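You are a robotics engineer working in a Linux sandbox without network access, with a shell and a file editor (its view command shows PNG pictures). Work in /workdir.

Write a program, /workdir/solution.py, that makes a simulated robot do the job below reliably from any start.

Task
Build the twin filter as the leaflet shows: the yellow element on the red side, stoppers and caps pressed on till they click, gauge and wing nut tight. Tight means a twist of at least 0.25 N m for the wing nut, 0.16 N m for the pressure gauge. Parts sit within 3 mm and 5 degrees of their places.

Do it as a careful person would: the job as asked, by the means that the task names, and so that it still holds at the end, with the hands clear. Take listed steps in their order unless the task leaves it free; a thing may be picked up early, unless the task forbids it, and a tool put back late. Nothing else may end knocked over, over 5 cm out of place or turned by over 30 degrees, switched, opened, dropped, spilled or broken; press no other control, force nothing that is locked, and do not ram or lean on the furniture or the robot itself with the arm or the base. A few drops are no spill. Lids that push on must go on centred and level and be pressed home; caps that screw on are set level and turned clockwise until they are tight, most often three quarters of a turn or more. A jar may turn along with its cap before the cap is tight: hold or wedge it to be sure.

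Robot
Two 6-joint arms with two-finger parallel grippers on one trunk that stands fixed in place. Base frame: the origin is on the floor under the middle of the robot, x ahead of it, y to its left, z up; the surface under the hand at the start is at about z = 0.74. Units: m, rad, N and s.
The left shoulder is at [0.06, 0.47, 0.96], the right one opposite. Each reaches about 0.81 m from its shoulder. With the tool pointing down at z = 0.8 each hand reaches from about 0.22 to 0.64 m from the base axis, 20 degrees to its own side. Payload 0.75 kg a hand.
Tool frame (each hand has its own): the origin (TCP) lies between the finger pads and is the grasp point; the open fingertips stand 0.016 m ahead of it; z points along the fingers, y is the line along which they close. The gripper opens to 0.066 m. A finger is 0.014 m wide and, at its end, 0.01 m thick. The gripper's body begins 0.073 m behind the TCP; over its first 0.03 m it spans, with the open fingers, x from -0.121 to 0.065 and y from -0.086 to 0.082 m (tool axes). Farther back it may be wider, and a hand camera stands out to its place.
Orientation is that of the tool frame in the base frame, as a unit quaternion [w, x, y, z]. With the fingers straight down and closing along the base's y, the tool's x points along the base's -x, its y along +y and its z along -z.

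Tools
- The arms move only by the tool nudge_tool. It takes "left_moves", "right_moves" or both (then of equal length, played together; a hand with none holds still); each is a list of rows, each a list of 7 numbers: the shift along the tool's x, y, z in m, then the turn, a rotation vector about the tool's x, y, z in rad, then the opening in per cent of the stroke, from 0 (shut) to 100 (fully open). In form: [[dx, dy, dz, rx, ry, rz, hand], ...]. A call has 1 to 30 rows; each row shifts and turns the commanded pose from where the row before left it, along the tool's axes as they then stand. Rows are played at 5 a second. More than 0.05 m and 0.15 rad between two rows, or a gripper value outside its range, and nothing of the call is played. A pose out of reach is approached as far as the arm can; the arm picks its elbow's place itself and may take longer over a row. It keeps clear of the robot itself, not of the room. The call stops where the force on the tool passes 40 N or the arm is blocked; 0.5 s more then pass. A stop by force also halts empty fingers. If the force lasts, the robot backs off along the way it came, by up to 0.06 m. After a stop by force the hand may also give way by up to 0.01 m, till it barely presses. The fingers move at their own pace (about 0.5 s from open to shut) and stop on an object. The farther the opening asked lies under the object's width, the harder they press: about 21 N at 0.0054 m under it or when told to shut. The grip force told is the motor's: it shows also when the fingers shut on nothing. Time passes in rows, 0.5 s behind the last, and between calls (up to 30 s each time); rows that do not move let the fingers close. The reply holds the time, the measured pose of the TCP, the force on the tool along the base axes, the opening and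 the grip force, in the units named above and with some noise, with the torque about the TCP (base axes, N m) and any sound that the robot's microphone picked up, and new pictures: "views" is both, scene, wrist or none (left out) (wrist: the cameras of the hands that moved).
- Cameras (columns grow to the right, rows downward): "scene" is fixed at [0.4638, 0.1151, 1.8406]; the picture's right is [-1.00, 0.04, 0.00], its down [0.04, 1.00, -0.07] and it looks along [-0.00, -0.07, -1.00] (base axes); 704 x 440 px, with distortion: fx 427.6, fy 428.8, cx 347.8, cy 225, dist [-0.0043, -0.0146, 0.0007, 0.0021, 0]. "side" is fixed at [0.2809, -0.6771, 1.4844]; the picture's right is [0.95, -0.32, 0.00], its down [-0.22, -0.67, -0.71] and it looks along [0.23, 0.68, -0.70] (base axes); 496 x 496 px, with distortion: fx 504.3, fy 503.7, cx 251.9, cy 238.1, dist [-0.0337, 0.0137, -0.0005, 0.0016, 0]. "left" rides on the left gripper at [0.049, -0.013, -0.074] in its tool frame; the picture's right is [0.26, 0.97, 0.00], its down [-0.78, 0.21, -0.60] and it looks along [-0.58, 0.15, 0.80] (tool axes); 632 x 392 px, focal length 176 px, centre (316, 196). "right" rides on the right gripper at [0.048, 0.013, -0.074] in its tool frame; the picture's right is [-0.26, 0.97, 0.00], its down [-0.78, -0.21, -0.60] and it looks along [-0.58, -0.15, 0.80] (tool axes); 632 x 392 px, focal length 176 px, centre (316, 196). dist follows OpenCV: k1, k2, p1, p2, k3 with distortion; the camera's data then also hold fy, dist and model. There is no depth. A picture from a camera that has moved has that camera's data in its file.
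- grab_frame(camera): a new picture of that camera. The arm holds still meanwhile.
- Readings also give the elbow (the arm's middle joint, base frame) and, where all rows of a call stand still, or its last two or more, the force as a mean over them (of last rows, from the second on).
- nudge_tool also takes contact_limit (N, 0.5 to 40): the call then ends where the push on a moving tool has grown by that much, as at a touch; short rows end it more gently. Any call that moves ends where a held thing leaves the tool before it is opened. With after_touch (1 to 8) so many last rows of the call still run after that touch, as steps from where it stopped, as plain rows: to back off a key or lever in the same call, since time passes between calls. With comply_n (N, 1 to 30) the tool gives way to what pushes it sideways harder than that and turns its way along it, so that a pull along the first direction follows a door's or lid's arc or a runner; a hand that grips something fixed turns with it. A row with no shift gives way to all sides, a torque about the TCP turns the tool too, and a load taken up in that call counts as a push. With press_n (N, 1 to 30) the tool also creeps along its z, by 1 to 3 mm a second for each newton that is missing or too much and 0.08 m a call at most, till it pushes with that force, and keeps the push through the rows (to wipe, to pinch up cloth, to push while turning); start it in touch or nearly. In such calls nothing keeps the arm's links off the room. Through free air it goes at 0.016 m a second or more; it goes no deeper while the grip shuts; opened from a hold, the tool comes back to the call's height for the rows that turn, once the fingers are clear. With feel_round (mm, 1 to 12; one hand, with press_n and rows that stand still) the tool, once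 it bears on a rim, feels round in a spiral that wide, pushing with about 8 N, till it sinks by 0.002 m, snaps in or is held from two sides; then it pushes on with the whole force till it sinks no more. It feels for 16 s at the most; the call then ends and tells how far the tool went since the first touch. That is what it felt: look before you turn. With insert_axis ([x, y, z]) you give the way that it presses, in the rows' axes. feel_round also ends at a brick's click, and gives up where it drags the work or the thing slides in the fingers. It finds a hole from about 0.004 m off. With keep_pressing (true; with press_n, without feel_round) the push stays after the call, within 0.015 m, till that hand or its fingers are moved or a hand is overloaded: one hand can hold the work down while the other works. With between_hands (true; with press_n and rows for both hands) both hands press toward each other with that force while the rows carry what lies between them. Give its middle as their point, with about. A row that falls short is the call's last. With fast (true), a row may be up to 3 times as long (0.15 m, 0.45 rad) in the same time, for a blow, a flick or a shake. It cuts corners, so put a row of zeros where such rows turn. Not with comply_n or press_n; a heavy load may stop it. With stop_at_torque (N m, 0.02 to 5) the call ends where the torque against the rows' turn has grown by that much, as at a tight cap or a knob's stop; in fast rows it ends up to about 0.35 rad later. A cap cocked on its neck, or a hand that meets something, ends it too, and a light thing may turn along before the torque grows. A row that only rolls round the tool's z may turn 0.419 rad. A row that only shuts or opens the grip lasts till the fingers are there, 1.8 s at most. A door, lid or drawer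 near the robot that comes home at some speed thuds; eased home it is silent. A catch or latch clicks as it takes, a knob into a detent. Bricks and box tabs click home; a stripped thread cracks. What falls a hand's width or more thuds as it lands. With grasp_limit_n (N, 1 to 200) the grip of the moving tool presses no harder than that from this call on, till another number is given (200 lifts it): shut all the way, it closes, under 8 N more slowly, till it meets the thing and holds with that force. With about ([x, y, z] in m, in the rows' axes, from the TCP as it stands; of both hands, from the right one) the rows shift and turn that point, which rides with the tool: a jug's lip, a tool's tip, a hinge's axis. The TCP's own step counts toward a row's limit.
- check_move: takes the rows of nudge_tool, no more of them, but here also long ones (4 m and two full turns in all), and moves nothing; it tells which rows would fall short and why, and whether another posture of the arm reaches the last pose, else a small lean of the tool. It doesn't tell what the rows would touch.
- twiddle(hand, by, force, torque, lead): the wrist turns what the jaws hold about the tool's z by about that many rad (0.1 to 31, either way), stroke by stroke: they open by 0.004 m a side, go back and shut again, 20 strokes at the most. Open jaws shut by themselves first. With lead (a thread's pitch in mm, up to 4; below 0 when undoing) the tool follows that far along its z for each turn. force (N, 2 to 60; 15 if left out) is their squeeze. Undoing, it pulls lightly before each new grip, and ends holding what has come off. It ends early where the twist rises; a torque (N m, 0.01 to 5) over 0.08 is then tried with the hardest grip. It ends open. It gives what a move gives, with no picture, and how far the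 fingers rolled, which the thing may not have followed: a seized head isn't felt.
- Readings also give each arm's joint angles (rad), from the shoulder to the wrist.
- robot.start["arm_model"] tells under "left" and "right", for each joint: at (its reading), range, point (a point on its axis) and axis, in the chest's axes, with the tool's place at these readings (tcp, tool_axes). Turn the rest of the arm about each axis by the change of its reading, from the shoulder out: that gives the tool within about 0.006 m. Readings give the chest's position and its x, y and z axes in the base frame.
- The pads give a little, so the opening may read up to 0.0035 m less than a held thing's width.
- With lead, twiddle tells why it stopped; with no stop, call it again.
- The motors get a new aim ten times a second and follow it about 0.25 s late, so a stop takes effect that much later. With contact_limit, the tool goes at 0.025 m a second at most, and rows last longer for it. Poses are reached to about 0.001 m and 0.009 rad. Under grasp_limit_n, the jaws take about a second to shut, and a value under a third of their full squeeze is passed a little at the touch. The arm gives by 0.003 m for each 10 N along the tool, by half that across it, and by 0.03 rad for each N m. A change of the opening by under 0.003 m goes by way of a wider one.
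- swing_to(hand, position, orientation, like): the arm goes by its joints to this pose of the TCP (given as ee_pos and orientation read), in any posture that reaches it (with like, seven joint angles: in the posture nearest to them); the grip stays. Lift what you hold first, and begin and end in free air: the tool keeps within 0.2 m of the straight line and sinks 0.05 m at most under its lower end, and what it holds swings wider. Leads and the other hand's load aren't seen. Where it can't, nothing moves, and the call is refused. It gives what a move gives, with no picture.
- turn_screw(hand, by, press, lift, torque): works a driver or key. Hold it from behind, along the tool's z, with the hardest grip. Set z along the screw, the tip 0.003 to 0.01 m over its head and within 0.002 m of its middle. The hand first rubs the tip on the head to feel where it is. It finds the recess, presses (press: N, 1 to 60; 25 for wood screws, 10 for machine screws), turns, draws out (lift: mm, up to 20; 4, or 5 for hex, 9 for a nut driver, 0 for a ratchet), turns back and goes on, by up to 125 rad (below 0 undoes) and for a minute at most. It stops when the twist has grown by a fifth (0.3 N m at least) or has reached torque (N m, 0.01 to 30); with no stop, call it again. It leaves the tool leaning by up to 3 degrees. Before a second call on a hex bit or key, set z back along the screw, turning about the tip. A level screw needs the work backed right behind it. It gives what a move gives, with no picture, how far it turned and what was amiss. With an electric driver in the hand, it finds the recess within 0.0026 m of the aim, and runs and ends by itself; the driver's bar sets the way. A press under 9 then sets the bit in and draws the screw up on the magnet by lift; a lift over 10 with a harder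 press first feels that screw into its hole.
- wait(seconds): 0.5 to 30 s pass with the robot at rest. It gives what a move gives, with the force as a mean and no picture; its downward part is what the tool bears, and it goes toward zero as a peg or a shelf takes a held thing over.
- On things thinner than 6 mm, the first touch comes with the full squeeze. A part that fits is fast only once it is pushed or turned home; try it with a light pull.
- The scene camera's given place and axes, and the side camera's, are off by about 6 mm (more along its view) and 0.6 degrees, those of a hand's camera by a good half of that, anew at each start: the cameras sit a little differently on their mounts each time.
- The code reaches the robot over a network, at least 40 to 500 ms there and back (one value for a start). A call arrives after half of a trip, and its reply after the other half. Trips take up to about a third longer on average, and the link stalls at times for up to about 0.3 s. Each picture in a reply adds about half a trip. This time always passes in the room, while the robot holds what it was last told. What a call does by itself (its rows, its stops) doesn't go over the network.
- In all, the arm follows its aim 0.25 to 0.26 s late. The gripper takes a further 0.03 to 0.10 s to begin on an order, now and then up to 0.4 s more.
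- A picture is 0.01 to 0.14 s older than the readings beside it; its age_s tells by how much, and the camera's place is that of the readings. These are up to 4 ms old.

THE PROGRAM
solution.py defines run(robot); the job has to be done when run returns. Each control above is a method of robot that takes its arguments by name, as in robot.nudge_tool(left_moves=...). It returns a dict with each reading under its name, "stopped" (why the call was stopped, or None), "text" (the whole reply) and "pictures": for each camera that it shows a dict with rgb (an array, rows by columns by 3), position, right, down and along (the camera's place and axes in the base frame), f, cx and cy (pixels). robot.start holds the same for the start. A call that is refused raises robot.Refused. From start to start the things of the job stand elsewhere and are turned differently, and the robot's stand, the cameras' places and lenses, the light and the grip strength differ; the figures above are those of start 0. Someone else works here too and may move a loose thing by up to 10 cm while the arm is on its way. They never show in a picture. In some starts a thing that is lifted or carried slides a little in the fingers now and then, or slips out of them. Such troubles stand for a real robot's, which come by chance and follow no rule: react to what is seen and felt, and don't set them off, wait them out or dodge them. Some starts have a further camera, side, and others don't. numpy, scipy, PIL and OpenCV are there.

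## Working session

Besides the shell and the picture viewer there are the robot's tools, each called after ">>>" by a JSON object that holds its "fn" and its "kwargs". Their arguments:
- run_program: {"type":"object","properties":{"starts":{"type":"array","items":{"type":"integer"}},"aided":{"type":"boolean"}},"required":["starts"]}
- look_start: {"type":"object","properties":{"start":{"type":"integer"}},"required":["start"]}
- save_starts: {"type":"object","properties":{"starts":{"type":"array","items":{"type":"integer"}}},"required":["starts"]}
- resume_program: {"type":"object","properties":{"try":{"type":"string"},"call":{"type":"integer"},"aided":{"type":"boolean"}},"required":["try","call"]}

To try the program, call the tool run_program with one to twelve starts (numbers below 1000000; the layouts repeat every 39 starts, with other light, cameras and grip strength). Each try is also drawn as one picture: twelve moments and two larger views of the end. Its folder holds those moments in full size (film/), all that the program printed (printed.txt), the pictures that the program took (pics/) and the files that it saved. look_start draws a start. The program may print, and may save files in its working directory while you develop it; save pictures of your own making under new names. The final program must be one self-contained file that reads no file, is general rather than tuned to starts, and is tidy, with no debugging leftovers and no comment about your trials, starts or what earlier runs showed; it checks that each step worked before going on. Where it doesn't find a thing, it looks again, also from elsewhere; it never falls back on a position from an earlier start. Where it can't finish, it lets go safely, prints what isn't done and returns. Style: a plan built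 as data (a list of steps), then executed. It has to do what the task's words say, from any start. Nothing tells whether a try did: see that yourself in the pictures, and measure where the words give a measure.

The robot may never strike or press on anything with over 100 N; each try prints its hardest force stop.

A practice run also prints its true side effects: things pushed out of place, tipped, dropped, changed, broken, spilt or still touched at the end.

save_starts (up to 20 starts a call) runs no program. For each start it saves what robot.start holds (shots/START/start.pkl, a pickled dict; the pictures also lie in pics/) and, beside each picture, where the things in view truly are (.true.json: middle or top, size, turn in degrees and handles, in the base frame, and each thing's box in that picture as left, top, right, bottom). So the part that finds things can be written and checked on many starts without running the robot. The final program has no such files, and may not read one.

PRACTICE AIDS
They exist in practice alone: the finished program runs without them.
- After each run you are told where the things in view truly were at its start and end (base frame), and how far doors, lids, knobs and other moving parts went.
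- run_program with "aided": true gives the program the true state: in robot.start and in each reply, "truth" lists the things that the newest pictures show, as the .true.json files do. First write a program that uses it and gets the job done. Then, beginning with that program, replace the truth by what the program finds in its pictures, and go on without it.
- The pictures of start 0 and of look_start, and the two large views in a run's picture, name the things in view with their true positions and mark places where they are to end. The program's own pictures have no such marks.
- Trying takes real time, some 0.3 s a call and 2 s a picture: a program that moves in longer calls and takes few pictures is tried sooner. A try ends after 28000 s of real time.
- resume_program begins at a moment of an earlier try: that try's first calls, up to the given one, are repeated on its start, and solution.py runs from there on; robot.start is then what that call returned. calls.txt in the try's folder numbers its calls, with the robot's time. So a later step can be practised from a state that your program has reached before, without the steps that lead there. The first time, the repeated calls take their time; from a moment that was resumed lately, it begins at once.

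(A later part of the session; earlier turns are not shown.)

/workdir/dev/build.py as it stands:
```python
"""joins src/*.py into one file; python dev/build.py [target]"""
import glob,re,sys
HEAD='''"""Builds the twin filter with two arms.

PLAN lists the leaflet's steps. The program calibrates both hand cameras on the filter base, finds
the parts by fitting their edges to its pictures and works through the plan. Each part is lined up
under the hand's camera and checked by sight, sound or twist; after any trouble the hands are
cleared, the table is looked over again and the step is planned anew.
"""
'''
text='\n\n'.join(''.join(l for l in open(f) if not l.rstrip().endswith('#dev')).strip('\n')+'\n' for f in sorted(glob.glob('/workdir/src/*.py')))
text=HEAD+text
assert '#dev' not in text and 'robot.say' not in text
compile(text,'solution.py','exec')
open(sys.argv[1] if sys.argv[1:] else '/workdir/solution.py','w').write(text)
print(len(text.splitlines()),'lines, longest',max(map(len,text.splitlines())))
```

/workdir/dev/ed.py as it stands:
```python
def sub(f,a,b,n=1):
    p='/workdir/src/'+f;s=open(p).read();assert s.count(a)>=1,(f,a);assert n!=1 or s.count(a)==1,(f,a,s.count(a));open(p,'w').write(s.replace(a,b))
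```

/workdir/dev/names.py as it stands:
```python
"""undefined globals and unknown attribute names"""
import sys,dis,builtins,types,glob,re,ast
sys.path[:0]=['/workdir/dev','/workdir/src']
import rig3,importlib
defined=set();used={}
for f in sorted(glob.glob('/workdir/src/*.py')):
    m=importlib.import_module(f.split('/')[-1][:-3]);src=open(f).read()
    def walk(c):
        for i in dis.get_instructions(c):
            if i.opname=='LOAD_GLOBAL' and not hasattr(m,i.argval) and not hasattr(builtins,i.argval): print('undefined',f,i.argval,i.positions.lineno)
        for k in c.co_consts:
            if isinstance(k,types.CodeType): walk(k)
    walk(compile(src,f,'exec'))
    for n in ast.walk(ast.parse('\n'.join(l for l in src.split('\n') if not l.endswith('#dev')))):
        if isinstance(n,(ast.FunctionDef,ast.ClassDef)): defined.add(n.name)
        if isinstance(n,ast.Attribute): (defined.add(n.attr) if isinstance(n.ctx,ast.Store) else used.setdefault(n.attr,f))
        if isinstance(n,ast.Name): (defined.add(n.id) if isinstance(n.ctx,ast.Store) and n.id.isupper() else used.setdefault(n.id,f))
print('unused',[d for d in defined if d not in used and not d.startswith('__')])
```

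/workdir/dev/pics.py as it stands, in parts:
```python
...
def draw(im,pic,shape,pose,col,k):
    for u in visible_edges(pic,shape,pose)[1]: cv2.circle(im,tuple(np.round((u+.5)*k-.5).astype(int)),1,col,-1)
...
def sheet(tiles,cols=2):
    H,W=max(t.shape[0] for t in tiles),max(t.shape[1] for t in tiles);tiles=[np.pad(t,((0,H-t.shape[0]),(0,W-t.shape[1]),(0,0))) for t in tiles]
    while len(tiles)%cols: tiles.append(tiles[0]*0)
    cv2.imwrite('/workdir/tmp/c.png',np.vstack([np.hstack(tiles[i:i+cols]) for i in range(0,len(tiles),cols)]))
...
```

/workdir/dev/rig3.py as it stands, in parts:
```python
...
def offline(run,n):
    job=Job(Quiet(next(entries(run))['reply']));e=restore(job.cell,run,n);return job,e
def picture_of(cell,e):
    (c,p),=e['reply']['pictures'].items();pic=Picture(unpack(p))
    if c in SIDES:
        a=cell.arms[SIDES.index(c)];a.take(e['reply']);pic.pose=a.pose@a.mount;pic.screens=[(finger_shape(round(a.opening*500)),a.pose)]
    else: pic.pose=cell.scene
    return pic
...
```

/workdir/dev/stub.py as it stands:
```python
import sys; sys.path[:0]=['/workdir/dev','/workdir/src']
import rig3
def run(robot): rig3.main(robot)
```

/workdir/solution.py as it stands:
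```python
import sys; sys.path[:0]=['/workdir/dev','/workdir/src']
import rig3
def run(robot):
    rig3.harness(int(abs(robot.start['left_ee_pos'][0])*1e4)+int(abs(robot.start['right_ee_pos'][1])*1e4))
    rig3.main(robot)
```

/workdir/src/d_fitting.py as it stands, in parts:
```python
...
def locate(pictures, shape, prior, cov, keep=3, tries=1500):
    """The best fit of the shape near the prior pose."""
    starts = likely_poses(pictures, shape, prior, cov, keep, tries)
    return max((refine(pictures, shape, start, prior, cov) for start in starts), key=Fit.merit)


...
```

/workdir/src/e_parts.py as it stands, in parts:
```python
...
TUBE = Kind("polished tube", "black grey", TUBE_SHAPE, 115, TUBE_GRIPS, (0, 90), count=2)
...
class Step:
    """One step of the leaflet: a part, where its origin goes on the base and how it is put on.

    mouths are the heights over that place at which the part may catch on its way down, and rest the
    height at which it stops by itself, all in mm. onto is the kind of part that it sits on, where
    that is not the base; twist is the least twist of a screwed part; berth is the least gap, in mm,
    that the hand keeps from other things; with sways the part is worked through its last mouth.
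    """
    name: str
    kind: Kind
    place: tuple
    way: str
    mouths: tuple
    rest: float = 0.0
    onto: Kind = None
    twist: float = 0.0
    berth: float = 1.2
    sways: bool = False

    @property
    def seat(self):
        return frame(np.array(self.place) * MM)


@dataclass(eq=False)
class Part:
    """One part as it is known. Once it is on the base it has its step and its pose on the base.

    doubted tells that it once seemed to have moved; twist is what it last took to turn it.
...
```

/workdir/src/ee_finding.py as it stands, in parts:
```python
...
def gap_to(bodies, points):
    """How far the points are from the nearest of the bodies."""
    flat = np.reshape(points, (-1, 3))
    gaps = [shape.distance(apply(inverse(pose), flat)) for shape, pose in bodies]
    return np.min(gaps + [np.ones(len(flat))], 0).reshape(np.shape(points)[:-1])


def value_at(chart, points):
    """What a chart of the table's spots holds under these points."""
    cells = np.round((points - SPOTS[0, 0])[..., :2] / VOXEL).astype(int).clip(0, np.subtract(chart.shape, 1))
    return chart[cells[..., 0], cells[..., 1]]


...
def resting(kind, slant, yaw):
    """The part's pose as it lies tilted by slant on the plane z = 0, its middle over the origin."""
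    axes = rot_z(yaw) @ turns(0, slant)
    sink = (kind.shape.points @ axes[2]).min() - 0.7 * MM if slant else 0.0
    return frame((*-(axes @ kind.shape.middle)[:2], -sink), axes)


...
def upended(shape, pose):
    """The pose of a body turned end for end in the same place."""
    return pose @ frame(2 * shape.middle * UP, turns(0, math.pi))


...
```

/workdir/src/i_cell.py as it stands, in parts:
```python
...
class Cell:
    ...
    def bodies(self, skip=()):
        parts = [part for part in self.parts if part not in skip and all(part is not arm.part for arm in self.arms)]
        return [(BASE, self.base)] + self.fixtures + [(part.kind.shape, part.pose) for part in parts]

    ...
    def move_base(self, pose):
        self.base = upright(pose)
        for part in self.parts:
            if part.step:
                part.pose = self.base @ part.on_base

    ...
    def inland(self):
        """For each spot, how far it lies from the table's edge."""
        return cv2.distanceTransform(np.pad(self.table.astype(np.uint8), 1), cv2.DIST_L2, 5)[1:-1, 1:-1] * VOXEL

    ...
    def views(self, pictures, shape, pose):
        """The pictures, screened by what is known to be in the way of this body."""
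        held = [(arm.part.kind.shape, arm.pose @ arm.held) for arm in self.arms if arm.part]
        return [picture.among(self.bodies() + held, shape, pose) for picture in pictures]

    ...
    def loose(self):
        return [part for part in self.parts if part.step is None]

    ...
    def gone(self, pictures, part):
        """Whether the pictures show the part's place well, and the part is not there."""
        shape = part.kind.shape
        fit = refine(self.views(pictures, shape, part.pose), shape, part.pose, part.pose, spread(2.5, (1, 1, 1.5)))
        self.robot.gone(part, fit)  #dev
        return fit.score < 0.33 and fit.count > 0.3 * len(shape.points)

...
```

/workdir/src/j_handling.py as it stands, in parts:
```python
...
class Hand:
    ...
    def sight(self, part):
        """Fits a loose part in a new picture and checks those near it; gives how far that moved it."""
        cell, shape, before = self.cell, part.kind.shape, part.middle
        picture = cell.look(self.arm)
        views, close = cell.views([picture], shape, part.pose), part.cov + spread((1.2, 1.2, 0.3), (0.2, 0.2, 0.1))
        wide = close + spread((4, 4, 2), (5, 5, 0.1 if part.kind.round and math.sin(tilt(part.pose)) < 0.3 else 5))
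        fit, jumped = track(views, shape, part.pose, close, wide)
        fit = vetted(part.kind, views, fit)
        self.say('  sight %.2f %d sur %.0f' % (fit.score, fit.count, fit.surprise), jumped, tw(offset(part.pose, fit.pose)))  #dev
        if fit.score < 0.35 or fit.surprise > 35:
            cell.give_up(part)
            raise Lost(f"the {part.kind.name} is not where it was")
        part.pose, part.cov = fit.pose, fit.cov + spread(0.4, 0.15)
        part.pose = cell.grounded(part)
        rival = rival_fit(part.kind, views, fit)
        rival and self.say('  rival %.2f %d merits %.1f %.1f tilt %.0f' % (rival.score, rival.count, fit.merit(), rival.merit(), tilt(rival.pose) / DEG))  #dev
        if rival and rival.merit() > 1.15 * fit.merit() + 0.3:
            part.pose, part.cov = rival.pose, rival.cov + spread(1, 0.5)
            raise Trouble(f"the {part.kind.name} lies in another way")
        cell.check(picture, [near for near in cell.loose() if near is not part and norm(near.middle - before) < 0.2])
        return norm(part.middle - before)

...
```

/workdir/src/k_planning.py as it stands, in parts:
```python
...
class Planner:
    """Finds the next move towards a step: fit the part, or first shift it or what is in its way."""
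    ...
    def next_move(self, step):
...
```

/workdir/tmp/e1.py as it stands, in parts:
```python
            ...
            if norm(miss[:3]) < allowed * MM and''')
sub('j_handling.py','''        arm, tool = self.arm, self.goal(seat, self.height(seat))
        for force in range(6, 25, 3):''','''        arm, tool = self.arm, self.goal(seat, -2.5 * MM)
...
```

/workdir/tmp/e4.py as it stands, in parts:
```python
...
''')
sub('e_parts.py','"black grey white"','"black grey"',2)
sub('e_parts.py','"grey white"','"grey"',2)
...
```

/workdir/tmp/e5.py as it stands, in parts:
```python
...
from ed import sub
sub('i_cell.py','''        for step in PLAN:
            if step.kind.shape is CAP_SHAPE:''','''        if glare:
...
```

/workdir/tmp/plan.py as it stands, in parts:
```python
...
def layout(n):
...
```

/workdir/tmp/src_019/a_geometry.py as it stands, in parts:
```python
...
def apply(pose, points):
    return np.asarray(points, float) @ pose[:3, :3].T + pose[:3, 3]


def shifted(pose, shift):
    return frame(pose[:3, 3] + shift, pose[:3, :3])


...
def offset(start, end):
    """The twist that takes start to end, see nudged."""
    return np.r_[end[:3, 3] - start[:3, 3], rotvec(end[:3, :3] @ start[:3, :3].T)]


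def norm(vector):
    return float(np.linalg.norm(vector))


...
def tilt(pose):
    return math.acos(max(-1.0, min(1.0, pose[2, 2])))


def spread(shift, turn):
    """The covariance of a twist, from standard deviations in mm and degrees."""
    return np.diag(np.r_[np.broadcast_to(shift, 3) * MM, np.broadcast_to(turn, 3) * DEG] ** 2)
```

View /workdir/tmp/c.png

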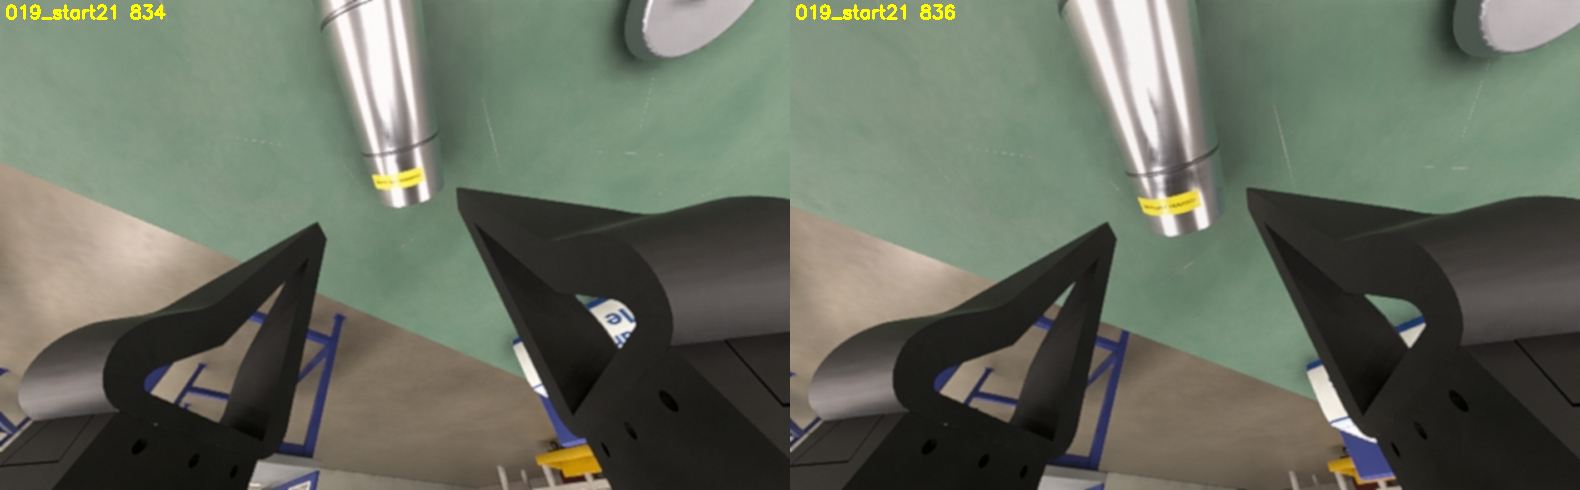

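```bash
cd /workdir; cat > tmp/a19.py <<'E'
import sys; sys.path[:0]=['/workdir/dev']
from pics import *
T=[]
for run,n in [(a.split(':')[0],int(a.split(':')[1])) for a in sys.argv[1:]]:
    job,e=offline(run,n);c=job.cell;pic=picture_of(c,e)
    p=min([p for p in c.loose() if p.kind is TUBE],key=lambda p:norm(p.middle-pic.pose[:3,3]));sh=TUBE.shape
    for pose in (p.pose,upended(sh,p.pose)):
        v=c.views([pic],sh,pose);f=locate(v,sh,pose,spread((5,5,2),(3,3,5)));print(run,n,'%.2f %d'%(f.score,f.count),tw(offset(pose,f.pose)))
        im=cv2.resize(pic.rgb[:,:,::-1],None,fx=2.2,fy=2.2,interpolation=cv2.INTER_CUBIC);draw(im,v[0],sh,f.pose,(0,0,255),2.2);T.append(im[:500,450:950])
sheet(T,4)
E
cd dev; python ../tmp/a19.py 019_start21:836 019_start21:977; cd ..; grep -n "sight\|found.*tube\|held" runs/019_start21/log.txt | cut -d: -f2- | awk -F'[][ ]' '$2>660 && $2<1000' | cut -c1-90 | head -50
```

```text
019_start21 836 0.32 102 [ 1.   0.9 -1.8 -0.6 -0.7 -0.8]
019_start21 836 0.38 95 [-8.9  7.7  0.4 -2.  -2.4 -0.1]
019_start21 977 0.37 135 [ 3.5 -0.3 -0.5  0.4  0.6 -1.2]
019_start21 977 0.35 126 [-7.   5.3 -0.8 -2.  -2.5 -0.2]
[666 1534s]   found polished tube 0.77 [ 540. -187.  797.] tilt 0 true-est [-1. -1.  0.] t
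[668 1570s]   sight 0.46 216 sur 4 False [ 1.7  0.7  0.6 -0.1 -0.8 -0. ]
[670 1573s]   sight 0.50 238 sur 2 False [-0.4 -0.6  0.6  0.1  0.2  0. ]
[678 1584s]   held 0.54 235 False [ 0.3  0.1 -0.6  0.1 -0.  -0. ] op 48.6
[702 1654s]   found polished tube 0.85 [476. 108. 766.] tilt 89 true-est [ 2. -0. -1.] til
[704 1690s]   sight 0.50 220 sur 1 False [ 0.9  0.8 -0.6 -0.2  0.1  0. ]
[706 1694s]   sight 0.48 238 sur 4 False [-0.4 -0.5  1.1  0.1 -0.1 -0. ]
[713 1704s]   held 0.51 242 False [ 0.4 -0.3 -0.8  0.1  0.6 -0.1] op 49.1
[740 1785s]   found polished tube 0.81 [589. -22. 766.] tilt 90 true-est [ 2. -2. -1.] til
[742 1822s]   sight 0.51 136 sur 2 False [-0.2 -1.1  0.  -0.  -0.6 -0. ]
[744 1825s]   sight 0.49 121 sur 4 False [-0.1  0.6 -1.2 -0.  -0.  -0. ]
[751 1835s]   held 0.52 87 False [-0.8 -0.4  0.8  0.1  0.9 -0.4] op 48.9
[754 1846s]   held 0.54 86 False [-0.  -0.   2.5  0.  -1.  -0.1] op 48.9
[756 1848s]   held 0.55 86 False [ 0.   0.   2.4  0.  -0.9 -0. ] op 48.9
[765 1859s]   held 0.59 87 False [-0.8  0.   1.5  0.   0.1 -0.1] op 48.9
[767 1863s]   held 0.56 86 False [-0.   0.1  2.5  0.  -1.  -0. ] op 48.9
[769 1866s]   held 0.58 88 False [-0.8  0.   1.5  0.   0.1 -0.1] op 48.9
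[771 1868s]   held 0.57 86 False [-0.2  0.2  2.8 -0.  -1.1  0.1] op 48.9
[773 1871s]   held 0.58 87 False [-0.8  0.   1.3  0.   0.2 -0.1] op 48.9
[775 1873s]   held 0.56 86 False [-0.1  0.2  2.7  0.  -1.1  0. ] op 48.9
[777 1876s]   held 0.55 87 False [-0.2  0.2  2.6 -0.  -1.1  0.1] op 48.9
[783 1883s]   held 0.55 86 False [-0.2  0.4  3.3 -0.  -1.4  0.2] op 48.8
[785 1886s]   held 0.59 88 False [-1.   0.4  2.3 -0.  -0.3  0.1] op 48.8
[787 1888s]   held 0.59 89 False [-1.   0.3  2.4 -0.  -0.4  0.1] op 48.8
[789 1890s]   held 0.57 86 False [-0.2  0.4  3.4 -0.  -1.5  0.2] op 48.8
[791 1893s]   held 0.58 88 False [-1.   0.3  2.3 -0.  -0.4  0.1] op 48.8
[793 1895s]   held 0.58 88 False [-1.1  0.3  2.4 -0.  -0.4  0.1] op 48.8
[807 1952s]   sight 0.48 200 sur 2 False [ 1.4  0.7 -0.6 -0.1 -0.4  0.2]
[809 1955s]   sight 0.44 194 sur 3 False [-0.3  0.1 -0.8  0.5  0.2 -0.1]
[820 1971s]   held 0.45 181 False [ 1.3  2.1  3.5  0.5 -1.1  1.6] op 49.1
[822 1977s]   held 0.43 177 False [ 1.7  2.2  2.7  0.6 -0.6  1.7] op 49.1
[834 2000s]   sight 0.36 110 sur 7 False [ 5.4  4.3 -0.5  0.4  0.5  0.3]
[836 2004s]   sight 0.31 102 sur 0 False [ 0.1  0.3 -0.1 -0.  -0.1 -0.1]
[857 2097s]   sight 0.82 165 sur 2 False [-0.6  0.4  0.8 -0.3 -1.7 -0.1]
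[859 2101s]   sight 0.80 165 sur 2 False [ 0.  -0.4  0.3 -0.2 -0.7 -0.2]
[869 2114s]   held 0.77 188 False [-1.2 -0.2  0.6  1.2  0.   0.1] op 25.2
[872 2123s]   held 0.76 189 False [-1.2 -0.2  0.5  0.9  0.   0.1] op 25.2
[882 2138s] TROUBLE no polished tube is in sight
[900 2195s]   found polished tube 0.60 [411. 173. 772.] tilt 99 true-est [  28. -162.   60
[902 2231s]   sight 0.33 123 sur 7 False [ 3.5 -1.3 -0.9  0.  -4.7 -0.4]
[921 2281s] TROUBLE no polished tube is in sight
[939 2365s] TROUBLE no polished tube is in sight
[958 2456s] TROUBLE no polished tube is in sight
[975 2536s]   found polished tube 0.66 [ 460. -677.  766.] tilt 90 true-est [-3. -2. -1.] 
[977 2571s]   sight 0.37 135 sur 5 False [ 2.4 -1.8 -0.8  0.2  0.3 -0. ]
[979 2574s]   sight 0.37 113 sur 2 False [-0.1  1.1 -0.5  0.1  0.2 -0.1]
[987 2586s]   held 0.63 91 False [-0.3 -0.1  0.2 -0.  -0.   0. ] op 49.3
[990 2598s]   held 0.63 91 False [-0.1  0.   0.3 -0.  -0.6  0.1] op 49.3
[992 2600s]   held 0.64 91 False [-0.2 -0.1  0.4 -0.  -0.6 -0. ] op 49.3
```

View /workdir/tmp/c.png

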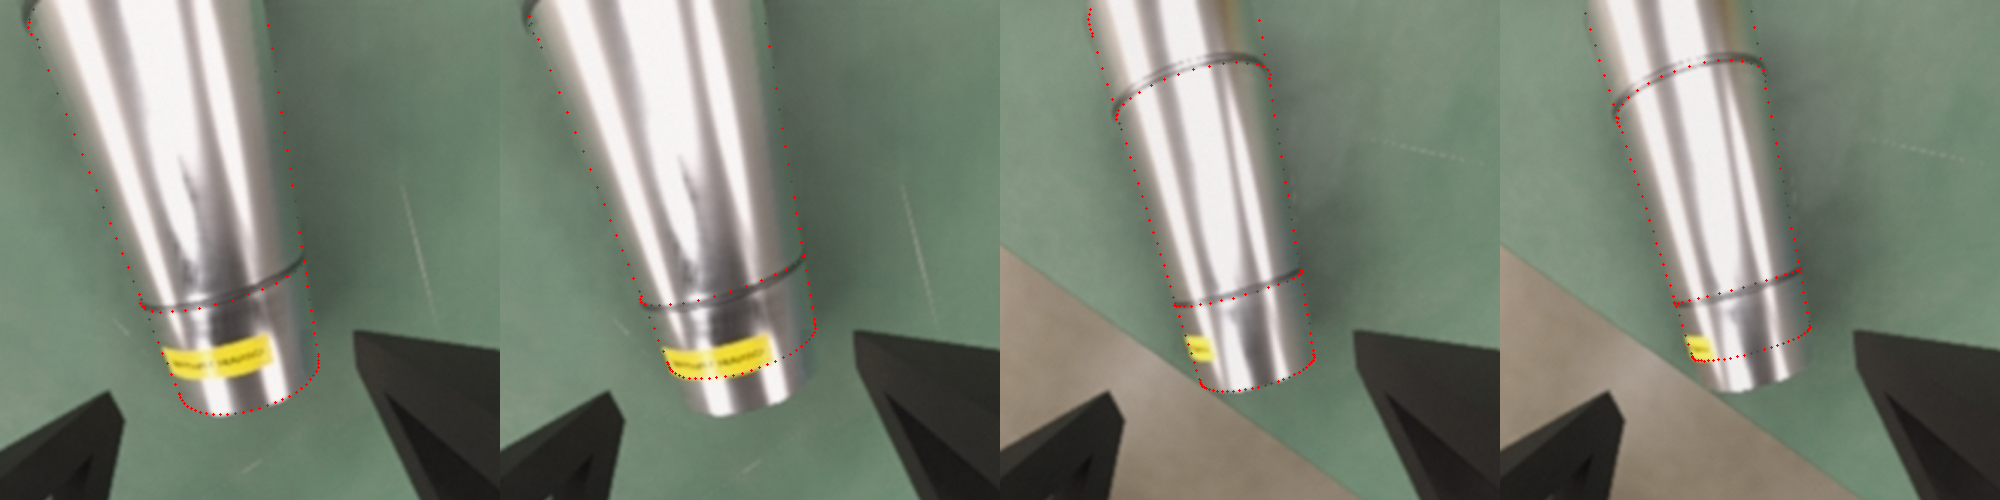

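```bash
cd /workdir; cat > tmp/e6.py <<'E'
import sys; sys.path[:0]=['/workdir/dev']
from ed import sub
sub('e_parts.py','''    @property
    def top(self):
        return apply(self.pose, self.kind.shape.points)[:, 2].max()
''','''    @property
    def top(self):
        return apply(self.pose, self.kind.shape.points)[:, 2].max()

    @property
    def faintness(self):
        """The share of its edges that does not show: the sides of a lying tube mirror the mat."""
        return 0.08 * (self.kind is TUBE and tilt(self.pose) > 60 * DEG)
''')
sub('i_cell.py','return fit.score < 0.33 and','return fit.score < 0.33 - part.faintness and')
sub('j_handling.py','if fit.score < 0.35 or fit.surprise > 35:','if fit.score < 0.35 - part.faintness or fit.surprise > 35:')
E
python tmp/e6.py; source dev/lg.sh; lg 019_start22 340 500 | grep -v "^[0-9]* \(to \|hover\|base\|held 0\.[4-9].*False\)" | head -70; lg 019_start22 372 392 | head -40
```

```text
344 found seal ring 1.06 [430. -62. 792.] tilt 50 true-est [ 0. -0. 0.] tilt 51
344 STOCK missing []
344 MOVE lay a seal ring on the blue side | right seal ring cost 2.1 cpu 149
344 grasp 0 lean -30 az 23 cost 2.1 raised 0.0
346 sight 0.79 237 sur 1 False [-0.4 -0.6 0.7 -1.7 0.4 1. ]
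346 grasp 0 lean -30 az 23 cost 2.1 raised 0.0
348 sight 0.78 248 sur 0 False [ 0.3 -0.6 -0.2 -0.2 -0. 0.1]
348 grasp 0 lean -30 az 23 cost 2.1 raised 0.0
352 at grasp 1.5 [-0.6 0.8 -1.1 0.2 0.2 -0. ] 
354 gripped 52.7 force 33.1
357 DROP go seal ring [447. -58. 820.]
359 TROUBLE dropped on purpose
364 scene base 0.67 [ 0.1 0.1 -0. 0. 0. 0.1]
382 STOCK missing []
382 MOVE lay a seal ring on the blue side | right seal ring cost 1.1 cpu 156
382 grasp 0 lean 10 az 9 cost 1.1 raised 0.0
384 sight 0.73 142 sur 19 True [ 0.3 0.1 6.7 1.8 18.2 -0. ]
384 grasp 0 lean 20 az 15 cost 2.5 raised 0.0
386 sight 0.75 153 sur 0 False [ 0.6 -0.4 0. 0. 0.3 -0. ]
386 grasp 0 lean 20 az 15 cost 1.8 raised 0.0
389 at grasp 0 [-0.1 0.6 0.7 0.1 0.2 -0.1] 
391 gripped 51.9 force 32.9
392 DROP lift seal ring [449. -57. 799.]
394 TROUBLE dropped on purpose
400 scene base 0.67 [-1.6 -2.1 0. -0. 0. -0.6]
418 STOCK missing []
418 MOVE lay a seal ring on the blue side | right seal ring cost 1.0 cpu 163
418 grasp 0 lean 10 az 15 cost 1.0 raised 0.0
420 sight 0.57 145 sur 16 True [-1.4 -2. 7.4 -9.5 12.4 0. ]
420 grasp 0 lean 30 az 12 cost 1.8 raised 0.0
422 sight 0.77 145 sur 1 True [-0.3 0.5 1. -2.3 4.8 -0. ]
422 grasp 0 lean 30 az 12 cost 1.8 raised 0.0
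425 at grasp 0 [ 0.3 0.3 0.4 0. 0. -0.1] 
427 gripped 52.5 force 32.4
459 held 0.42 207 SLID [ 0.8 0.1 -3.2 -0.4 18.7 0.5] op 52.5
459 seen [-0.2 0.6 10.5] tilt 18.6 op 52.5 
459 STUCK
462 DRAW OUT
493 held 0.48 179 SLID [ 0. -0.5 6.1 0.5 12.8 -0.8] op 52.5
493 seen [-6.7 0.3 6.5] tilt 10.6 op 52.5 
493 STUCK
495 DRAW OUT
496 TROUBLE the seal ring does not go on
382 STOCK missing []
382 MOVE lay a seal ring on the blue side | right seal ring cost 1.1 cpu 156
382 grasp 0 lean 10 az 9 cost 1.1 raised 0.0
384 sight 0.73 142 sur 19 True [ 0.3 0.1 6.7 1.8 18.2 -0. ]
384 grasp 0 lean 20 az 15 cost 2.5 raised 0.0
386 sight 0.75 153 sur 0 False [ 0.6 -0.4 0. 0. 0.3 -0. ]
386 grasp 0 lean 20 az 15 cost 1.8 raised 0.0
389 at grasp 0 [-0.1 0.6 0.7 0.1 0.2 -0.1] 
391 gripped 51.9 force 32.9
392 DROP lift seal ring [449. -57. 799.]
```

```bash
cd /workdir; cat > tmp/plan2.py <<'E'
import sys; sys.path[:0]=['/workdir/tmp']
from plan import *
seed=int(sys.argv[1]);rng=np.random.default_rng(seed);cases=[(i,s) for i in(0,1,4,5,8,10,12,13,14) for s in PLAN[i].kind.rests if s and not (PLAN[i].kind in(RING,YOKE))]
for i,slant in cases[seed%2::2]*int(sys.argv[2]):
    n=int(rng.integers(39));cell=layout(n);pl=Planner(cell);st=PLAN[i];out=[];t0=time.process_time()
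    try:
        for s in PLAN[:i]:
            p=next(p for p in cell.loose() if p.kind.name==s.kind.name);p.kind=s.kind;p.step,p.on_base,p.done=s,s.seat,True
        part=next(p for p in cell.loose() if p.kind is st.kind)
    except StopIteration: continue
    cell.move_base(cell.base)
    while True:
        spot=np.r_[rng.uniform((.22,-.5),(.66,.5)),TABLE];P=shifted(resting(st.kind,slant*DEG,rng.uniform(0,6.3)),spot)
        pts=apply(P,st.kind.shape.points)
        if gap_to(cell.bodies([part]),pts).min()>.004 and value_at(cell.inland(),pts).min()>.01: break
    part.pose=P;cell.misses=[copy(part)]
    for k in range(7):
        try: m=pl.next_move(st)
        except Lost as e: out.append(f"FAIL({e})");break
        if m.behind is not None: out.append('RAKE');break
        if m.place is None: out.append(m.arm.side[0]+'%.0f'%m.cost);break
        out.append('[%s%s %.0f>%.0f]'%('' if m.part is part else 'BLOCK ',m.arm.side[0],m.cost,tilt(m.place)/DEG));m.part.pose=m.place;cell.misses=[copy(part)]
    else: out.append('LOOP')
    print(n,st.kind.name.split()[-1],slant,(spot[:2]*1e3).round(),'%.0fs'%(time.process_time()-t0),*out,flush=True)
E
export OPENBLAS_NUM_THREADS=1; (timeout 560 python tmp/plan2.py 0 4 > tmp/p0.txt 2>&1 &  timeout 560 python tmp/plan2.py 1 4 > tmp/p1.txt 2>&1; wait); sort -k2,3 tmp/p0.txt tmp/p1.txt | cut -c1-130
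```

```text
16 cap 180 [415. 431.] 12s [l 5>90] l2
30 cap 180 [ 585. -490.] 18s [r 6>90] r3
35 cap 180 [308. 442.] 17s [l 4>90] l2
37 cap 180 [459. 435.] 14s [l 6>90] l3
0 cap 90 [ 344. -285.] 0s r3
16 cap 90 [ 658. -257.] 12s [r 6>90] r3
19 cap 90 [ 451. -351.] 0s r3
19 cap 90 [552.  38.] 16s [l 11>90] l2
16 element 180 [529. 444.] 34s [l 5>90] l2
21 element 180 [ 536. -484.] 57s [r 5>90] r2
26 element 180 [414. 455.] 38s [l 4>90] l2
28 element 180 [ 541. -324.] 50s [r 5>90] r2
12 element 90 [589. 226.] 40s [l 12>90] l2
17 element 90 [ 550. -220.] 1s r3
19 element 90 [ 543. -312.] 1s r3
32 element 90 [ 644. -349.] 1s r3
16 gauge 180 [ 620. -457.] 21s [r 9>90] r5
24 gauge 180 [578. 413.] 24s [l 11>90] r7
34 gauge 180 [260.  80.] 24s [l 8>90] l5
34 gauge 180 [573. 424.] 25s [l 8>90] l5
14 gauge 48 [582. -20.] 22s [BLOCK r 2>0] [r 9>48] r3
17 gauge 48 [580. 127.] 0s l5
30 gauge 48 [418. 296.] 0s l4
33 gauge 48 [ 339. -459.] 0s r5
18 gauge 90 [ 638. -356.] 0s r5
21 gauge 90 [602. 132.] 0s l8
35 gauge 90 [ 565. -205.] 0s r6
35 gauge 90 [504. 220.] 0s l5
0 lid 157 [577. 168.] 11s [l 5>90] l2
10 lid 157 [ 611. -274.] 14s [r 5>90] r2
20 lid 157 [ 471. -178.] 14s [r 4>90] r2
7 lid 157 [541. 427.] 9s [l 4>90] l2
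0 lid 90 [610. 160.] 11s [l 4>90] l2
21 lid 90 [ 481. -240.] 0s r2
38 lid 90 [437. 472.] 0s l2
7 lid 90 [568. 259.] 0s l3
12 nut 114 [627. 248.] 0s l7
13 nut 114 [586. 287.] 7s [l 6>90] l4
4 nut 114 [ 641. -351.] 0s r6
9 nut 114 [576.  60.] 3s RAKE
19 nut 180 [606. -28.] 2s RAKE
29 nut 180 [ 394. -494.] 8s [r 8>90] r5
29 nut 180 [575. 130.] 33s [l 42>180] [l 7>90] l5
35 nut 180 [ 435. -287.] 8s [r 7>90] r4
13 nut 90 [523.   0.] 8s [l 7>90] l4
20 nut 90 [ 415. -291.] 1s r6
22 nut 90 [581. 183.] 1s l5
26 nut 90 [ 583. -335.] 1s r6
0 stopper 123 [652. 186.] 0s l7
1 stopper 123 [ 246. -119.] 1s l6
1 stopper 123 [493. 495.] 1s l5
5 stopper 123 [ 629. -434.] 0s r6
1 stopper 180 [474. 472.] 48s [l 11>123] l5
11 stopper 180 [562. 113.] 29s [l 12>123] l6
34 stopper 180 [516. 419.] 44s [l 12>123] l6
38 stopper 180 [309. 488.] 48s [l 11>123] l6
15 stopper 46 [322. 341.] 1s l1
2 stopper 46 [ 417. -132.] 1s r1
30 stopper 46 [652. 462.] 0s l8
31 stopper 46 [614. -77.] 13s [BLOCK r 2>0] r4
16 tube 90 [543. 211.] 1s l3
19 tube 90 [645.  62.] 51s [l 8>90] l2
21 tube 90 [434. 389.] 1s l3
33 tube 90 [435. 476.] 1s l2
```

```bash
cd /workdir; python dev/names.py; python dev/build.py; rm -rf tmp/src_020; cp -r src tmp/src_020; head -c 600 runs/019_start28/calls.txt; python -c "
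import ast,sys
src=open('solution.py').read()
print([ (i+1,len(l)) for i,l in enumerate(src.splitlines()) if len(l)>130])"; python -m pyflakes solution.py 2>&1 | head
```

```text
unused []
2649 lines, longest 133
1 6.7 s nudge_tool
2 13.5 s nudge_tool
3 13.7 s grab_frame
4 25.8 s nudge_tool
5 26.8 s nudge_tool
6 33.0 s nudge_tool
7 34.0 s nudge_tool
8 40.7 s nudge_tool
9 41.6 s nudge_tool
10 46.1 s nudge_tool
11 47.1 s nudge_tool
12 51.2 s nudge_tool
13 52.2 s nudge_tool
14 57.5 s nudge_tool
15 58.5 s nudge_tool
16 63.5 s nudge_tool
17 64.5 s nudge_tool
18 69.1 s nudge_tool
19 70.1 s nudge_tool
20 77.5 s nudge_tool
21 80.2 s nudge_tool
22 86.1 s nudge_tool
23 87.0 s nudge_tool
24 94.9 s nudge_tool
25 98.6 s nudge_tool
26 99.6 s nudge_tool
27 107.3 s nudge_tool
28 108.6 s nudge_tool
29 109.6 s nudge_too[(1138, 133)]
python3.13: No module named pyflakes
```

>>> {"fn": "run_program", "kwargs": {"starts": [69,70]}}

```text
start 69: the program ran to its end; ended at 2459 s after 1269 calls; force stops 0; side effects: none; picture: runs/020_start69/film.png
truly, at the start (base frame, m): filter base middle [0.413, -0.107, 0.832], turned -90.0 degrees; seal ring middle [0.448, 0.246, 0.748], turned 76.0 degrees; yellow filter element middle [0.602, 0.015, 0.777], turned -143.0 degrees; polished tube middle [0.506, 0.078, 0.797], turned 71.0 degrees; tube lid middle [0.674, -0.418, 0.755], turned -166.0 degrees; seal ring middle [0.535, 0.255, 0.742], turned -175.0 degrees; white filter element middle [0.615, -0.084, 0.777], turned 158.0 degrees; polished tube middle [0.538, -0.108, 0.797], turned -163.0 degrees; tube lid middle [0.609, -0.268, 0.755], turned 157.0 degrees; blue yoke middle [0.4, -0.334, 0.76], turned -171.0 degrees; green stopper middle [0.403,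 0.135, 0.763], turned 71.0 degrees; red port cap middle [0.537, -0.03, 0.749], turned -93.0 degrees; green stopper middle [0.376, 0.271, 0.753], turned 37.0 degrees; blue port cap middle [0.532, -0.246, 0.749], turned -169.0 degrees; wing nut middle [0.468, -0.54, 0.753], turned -176.0 degrees; pressure gauge middle [0.27, -0.035, 0.757], turned -21.0 degrees
truly, at the end (base frame, m): filter base middle [0.42, -0.107, 0.832], turned -90.0 degrees; seal ring middle [0.438, -0.049, 0.772], turned -40.0 degrees; yellow filter element middle [0.438, -0.05, 0.824], turned 142.0 degrees; polished tube middle [0.439, -0.165, 0.832], turned 145.0 degrees; tube lid middle [0.439, -0.165, 0.897], turned -136.0 degrees; seal ring middle [0.438, -0.165, 0.772], turned -161.0 degrees; white filter element middle [0.438, -0.165, 0.824], turned -111.0 degrees; polished tube middle [0.438, -0.049, 0.832], turned -115.0 degrees; tube lid middle [0.439, -0.049, 0.897], turned -174.0 degrees; blue yoke middle [0.439, -0.107, 0.908], turned 90.0 degrees; green stopper middle [0.438, -0.165, 0.865], turned 21.0 degrees; red port cap middle [0.384, -0.026, 0.782], turned -123.0 degrees; green stopper middle [0.438, -0.05, 0.865], turned -161.0 degrees; blue port cap middle [0.385, -0.19, 0.782], turned -159.0 degrees; wing nut middle [0.438, -0.107, 0.927], turned -87.0 degrees; pressure gauge middle [0.384, -0.108, 0.792], turned -172.0 degrees
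Trying again: the seal ring cannot be set down there as it is held.
Trying again: the green stopper cannot be fitted as it is held.
Trying again: the right arm was stopped: stopped in row 6 (right hand): the held thing left the tool; the commanded pose is now the measured one.
Trying again: the right fingers met something.
Trying again: the right fingers met something.
The twin filter is built.

start 70: the program ran to its end; ended at 2141 s after 1167 calls; force stops 0; side effects: none; picture: runs/020_start70/film.png
truly, at the start (base frame, m): filter base middle [0.39, -0.164, 0.832], turned 81.0 degrees; seal ring middle [0.481, 0.239, 0.742], turned -51.0 degrees; yellow filter element middle [0.433, 0.029, 0.777], turned -18.0 degrees; polished tube middle [0.563, -0.11, 0.797], turned 20.0 degrees; tube lid middle [0.532, -0.359, 0.755], turned 0.0 degrees; seal ring middle [0.248, -0.125, 0.742], turned 14.0 degrees; white filter element middle [0.264, 0.282, 0.777], turned 19.0 degrees; polished tube middle [0.556, -0.197, 0.797], turned 73.0 degrees; tube lid middle [0.521, -0.455, 0.755], turned -90.0 degrees; blue yoke middle [0.43, -0.528, 0.746], turned -93.0 degrees; green stopper middle [0.239, -0.019, 0.753], turned 163.0 degrees; red port cap middle [0.457, -0.574, 0.749], turned 92.0 degrees; green stopper middle [0.527, -0.033, 0.753], turned 121.0 degrees; blue port cap middle [0.549, -0.271, 0.749], turned 5.0 degrees; wing nut middle [0.264, -0.557, 0.753], turned 151.0 degrees; pressure gauge middle [0.228, -0.402, 0.757], turned 160.0 degrees
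truly, at the end (base frame, m): filter base middle [0.383, -0.173, 0.832], turned 78.0 degrees; seal ring middle [0.377, -0.112, 0.772], turned -21.0 degrees; yellow filter element middle [0.354, -0.225, 0.824], turned 31.0 degrees; polished tube middle [0.378, -0.112, 0.832], turned 54.0 degrees; tube lid middle [0.354, -0.225, 0.897], turned 33.0 degrees; seal ring middle [0.354, -0.225, 0.772], turned -43.0 degrees; white filter element middle [0.378, -0.112, 0.824], turned -174.0 degrees; polished tube middle [0.354, -0.225, 0.832], turned 77.0 degrees; tube lid middle [0.378, -0.111, 0.897], turned 5.0 degrees; blue yoke middle [0.366, -0.168, 0.908], turned 78.0 degrees; green stopper middle [0.354, -0.225, 0.865], turned 60.0 degrees; red port cap middle [0.401, -0.26, 0.782], turned 141.0 degrees; green stopper middle [0.378, -0.112, 0.865], turned 79.0 degrees; blue port cap middle [0.435, -0.1, 0.782], turned 7.0 degrees; wing nut middle [0.365, -0.169, 0.927], turned 92.0 degrees; pressure gauge middle [0.418, -0.18, 0.792], turned -163.0 degrees
Trying again: the seal ring does not sit in the fingers as it should.
The twin filter is built.
```

```bash
cd /workdir; cp solution.py tmp/fallback_020.py; cp dev/stub.py solution.py
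```

```text
(no output)
```

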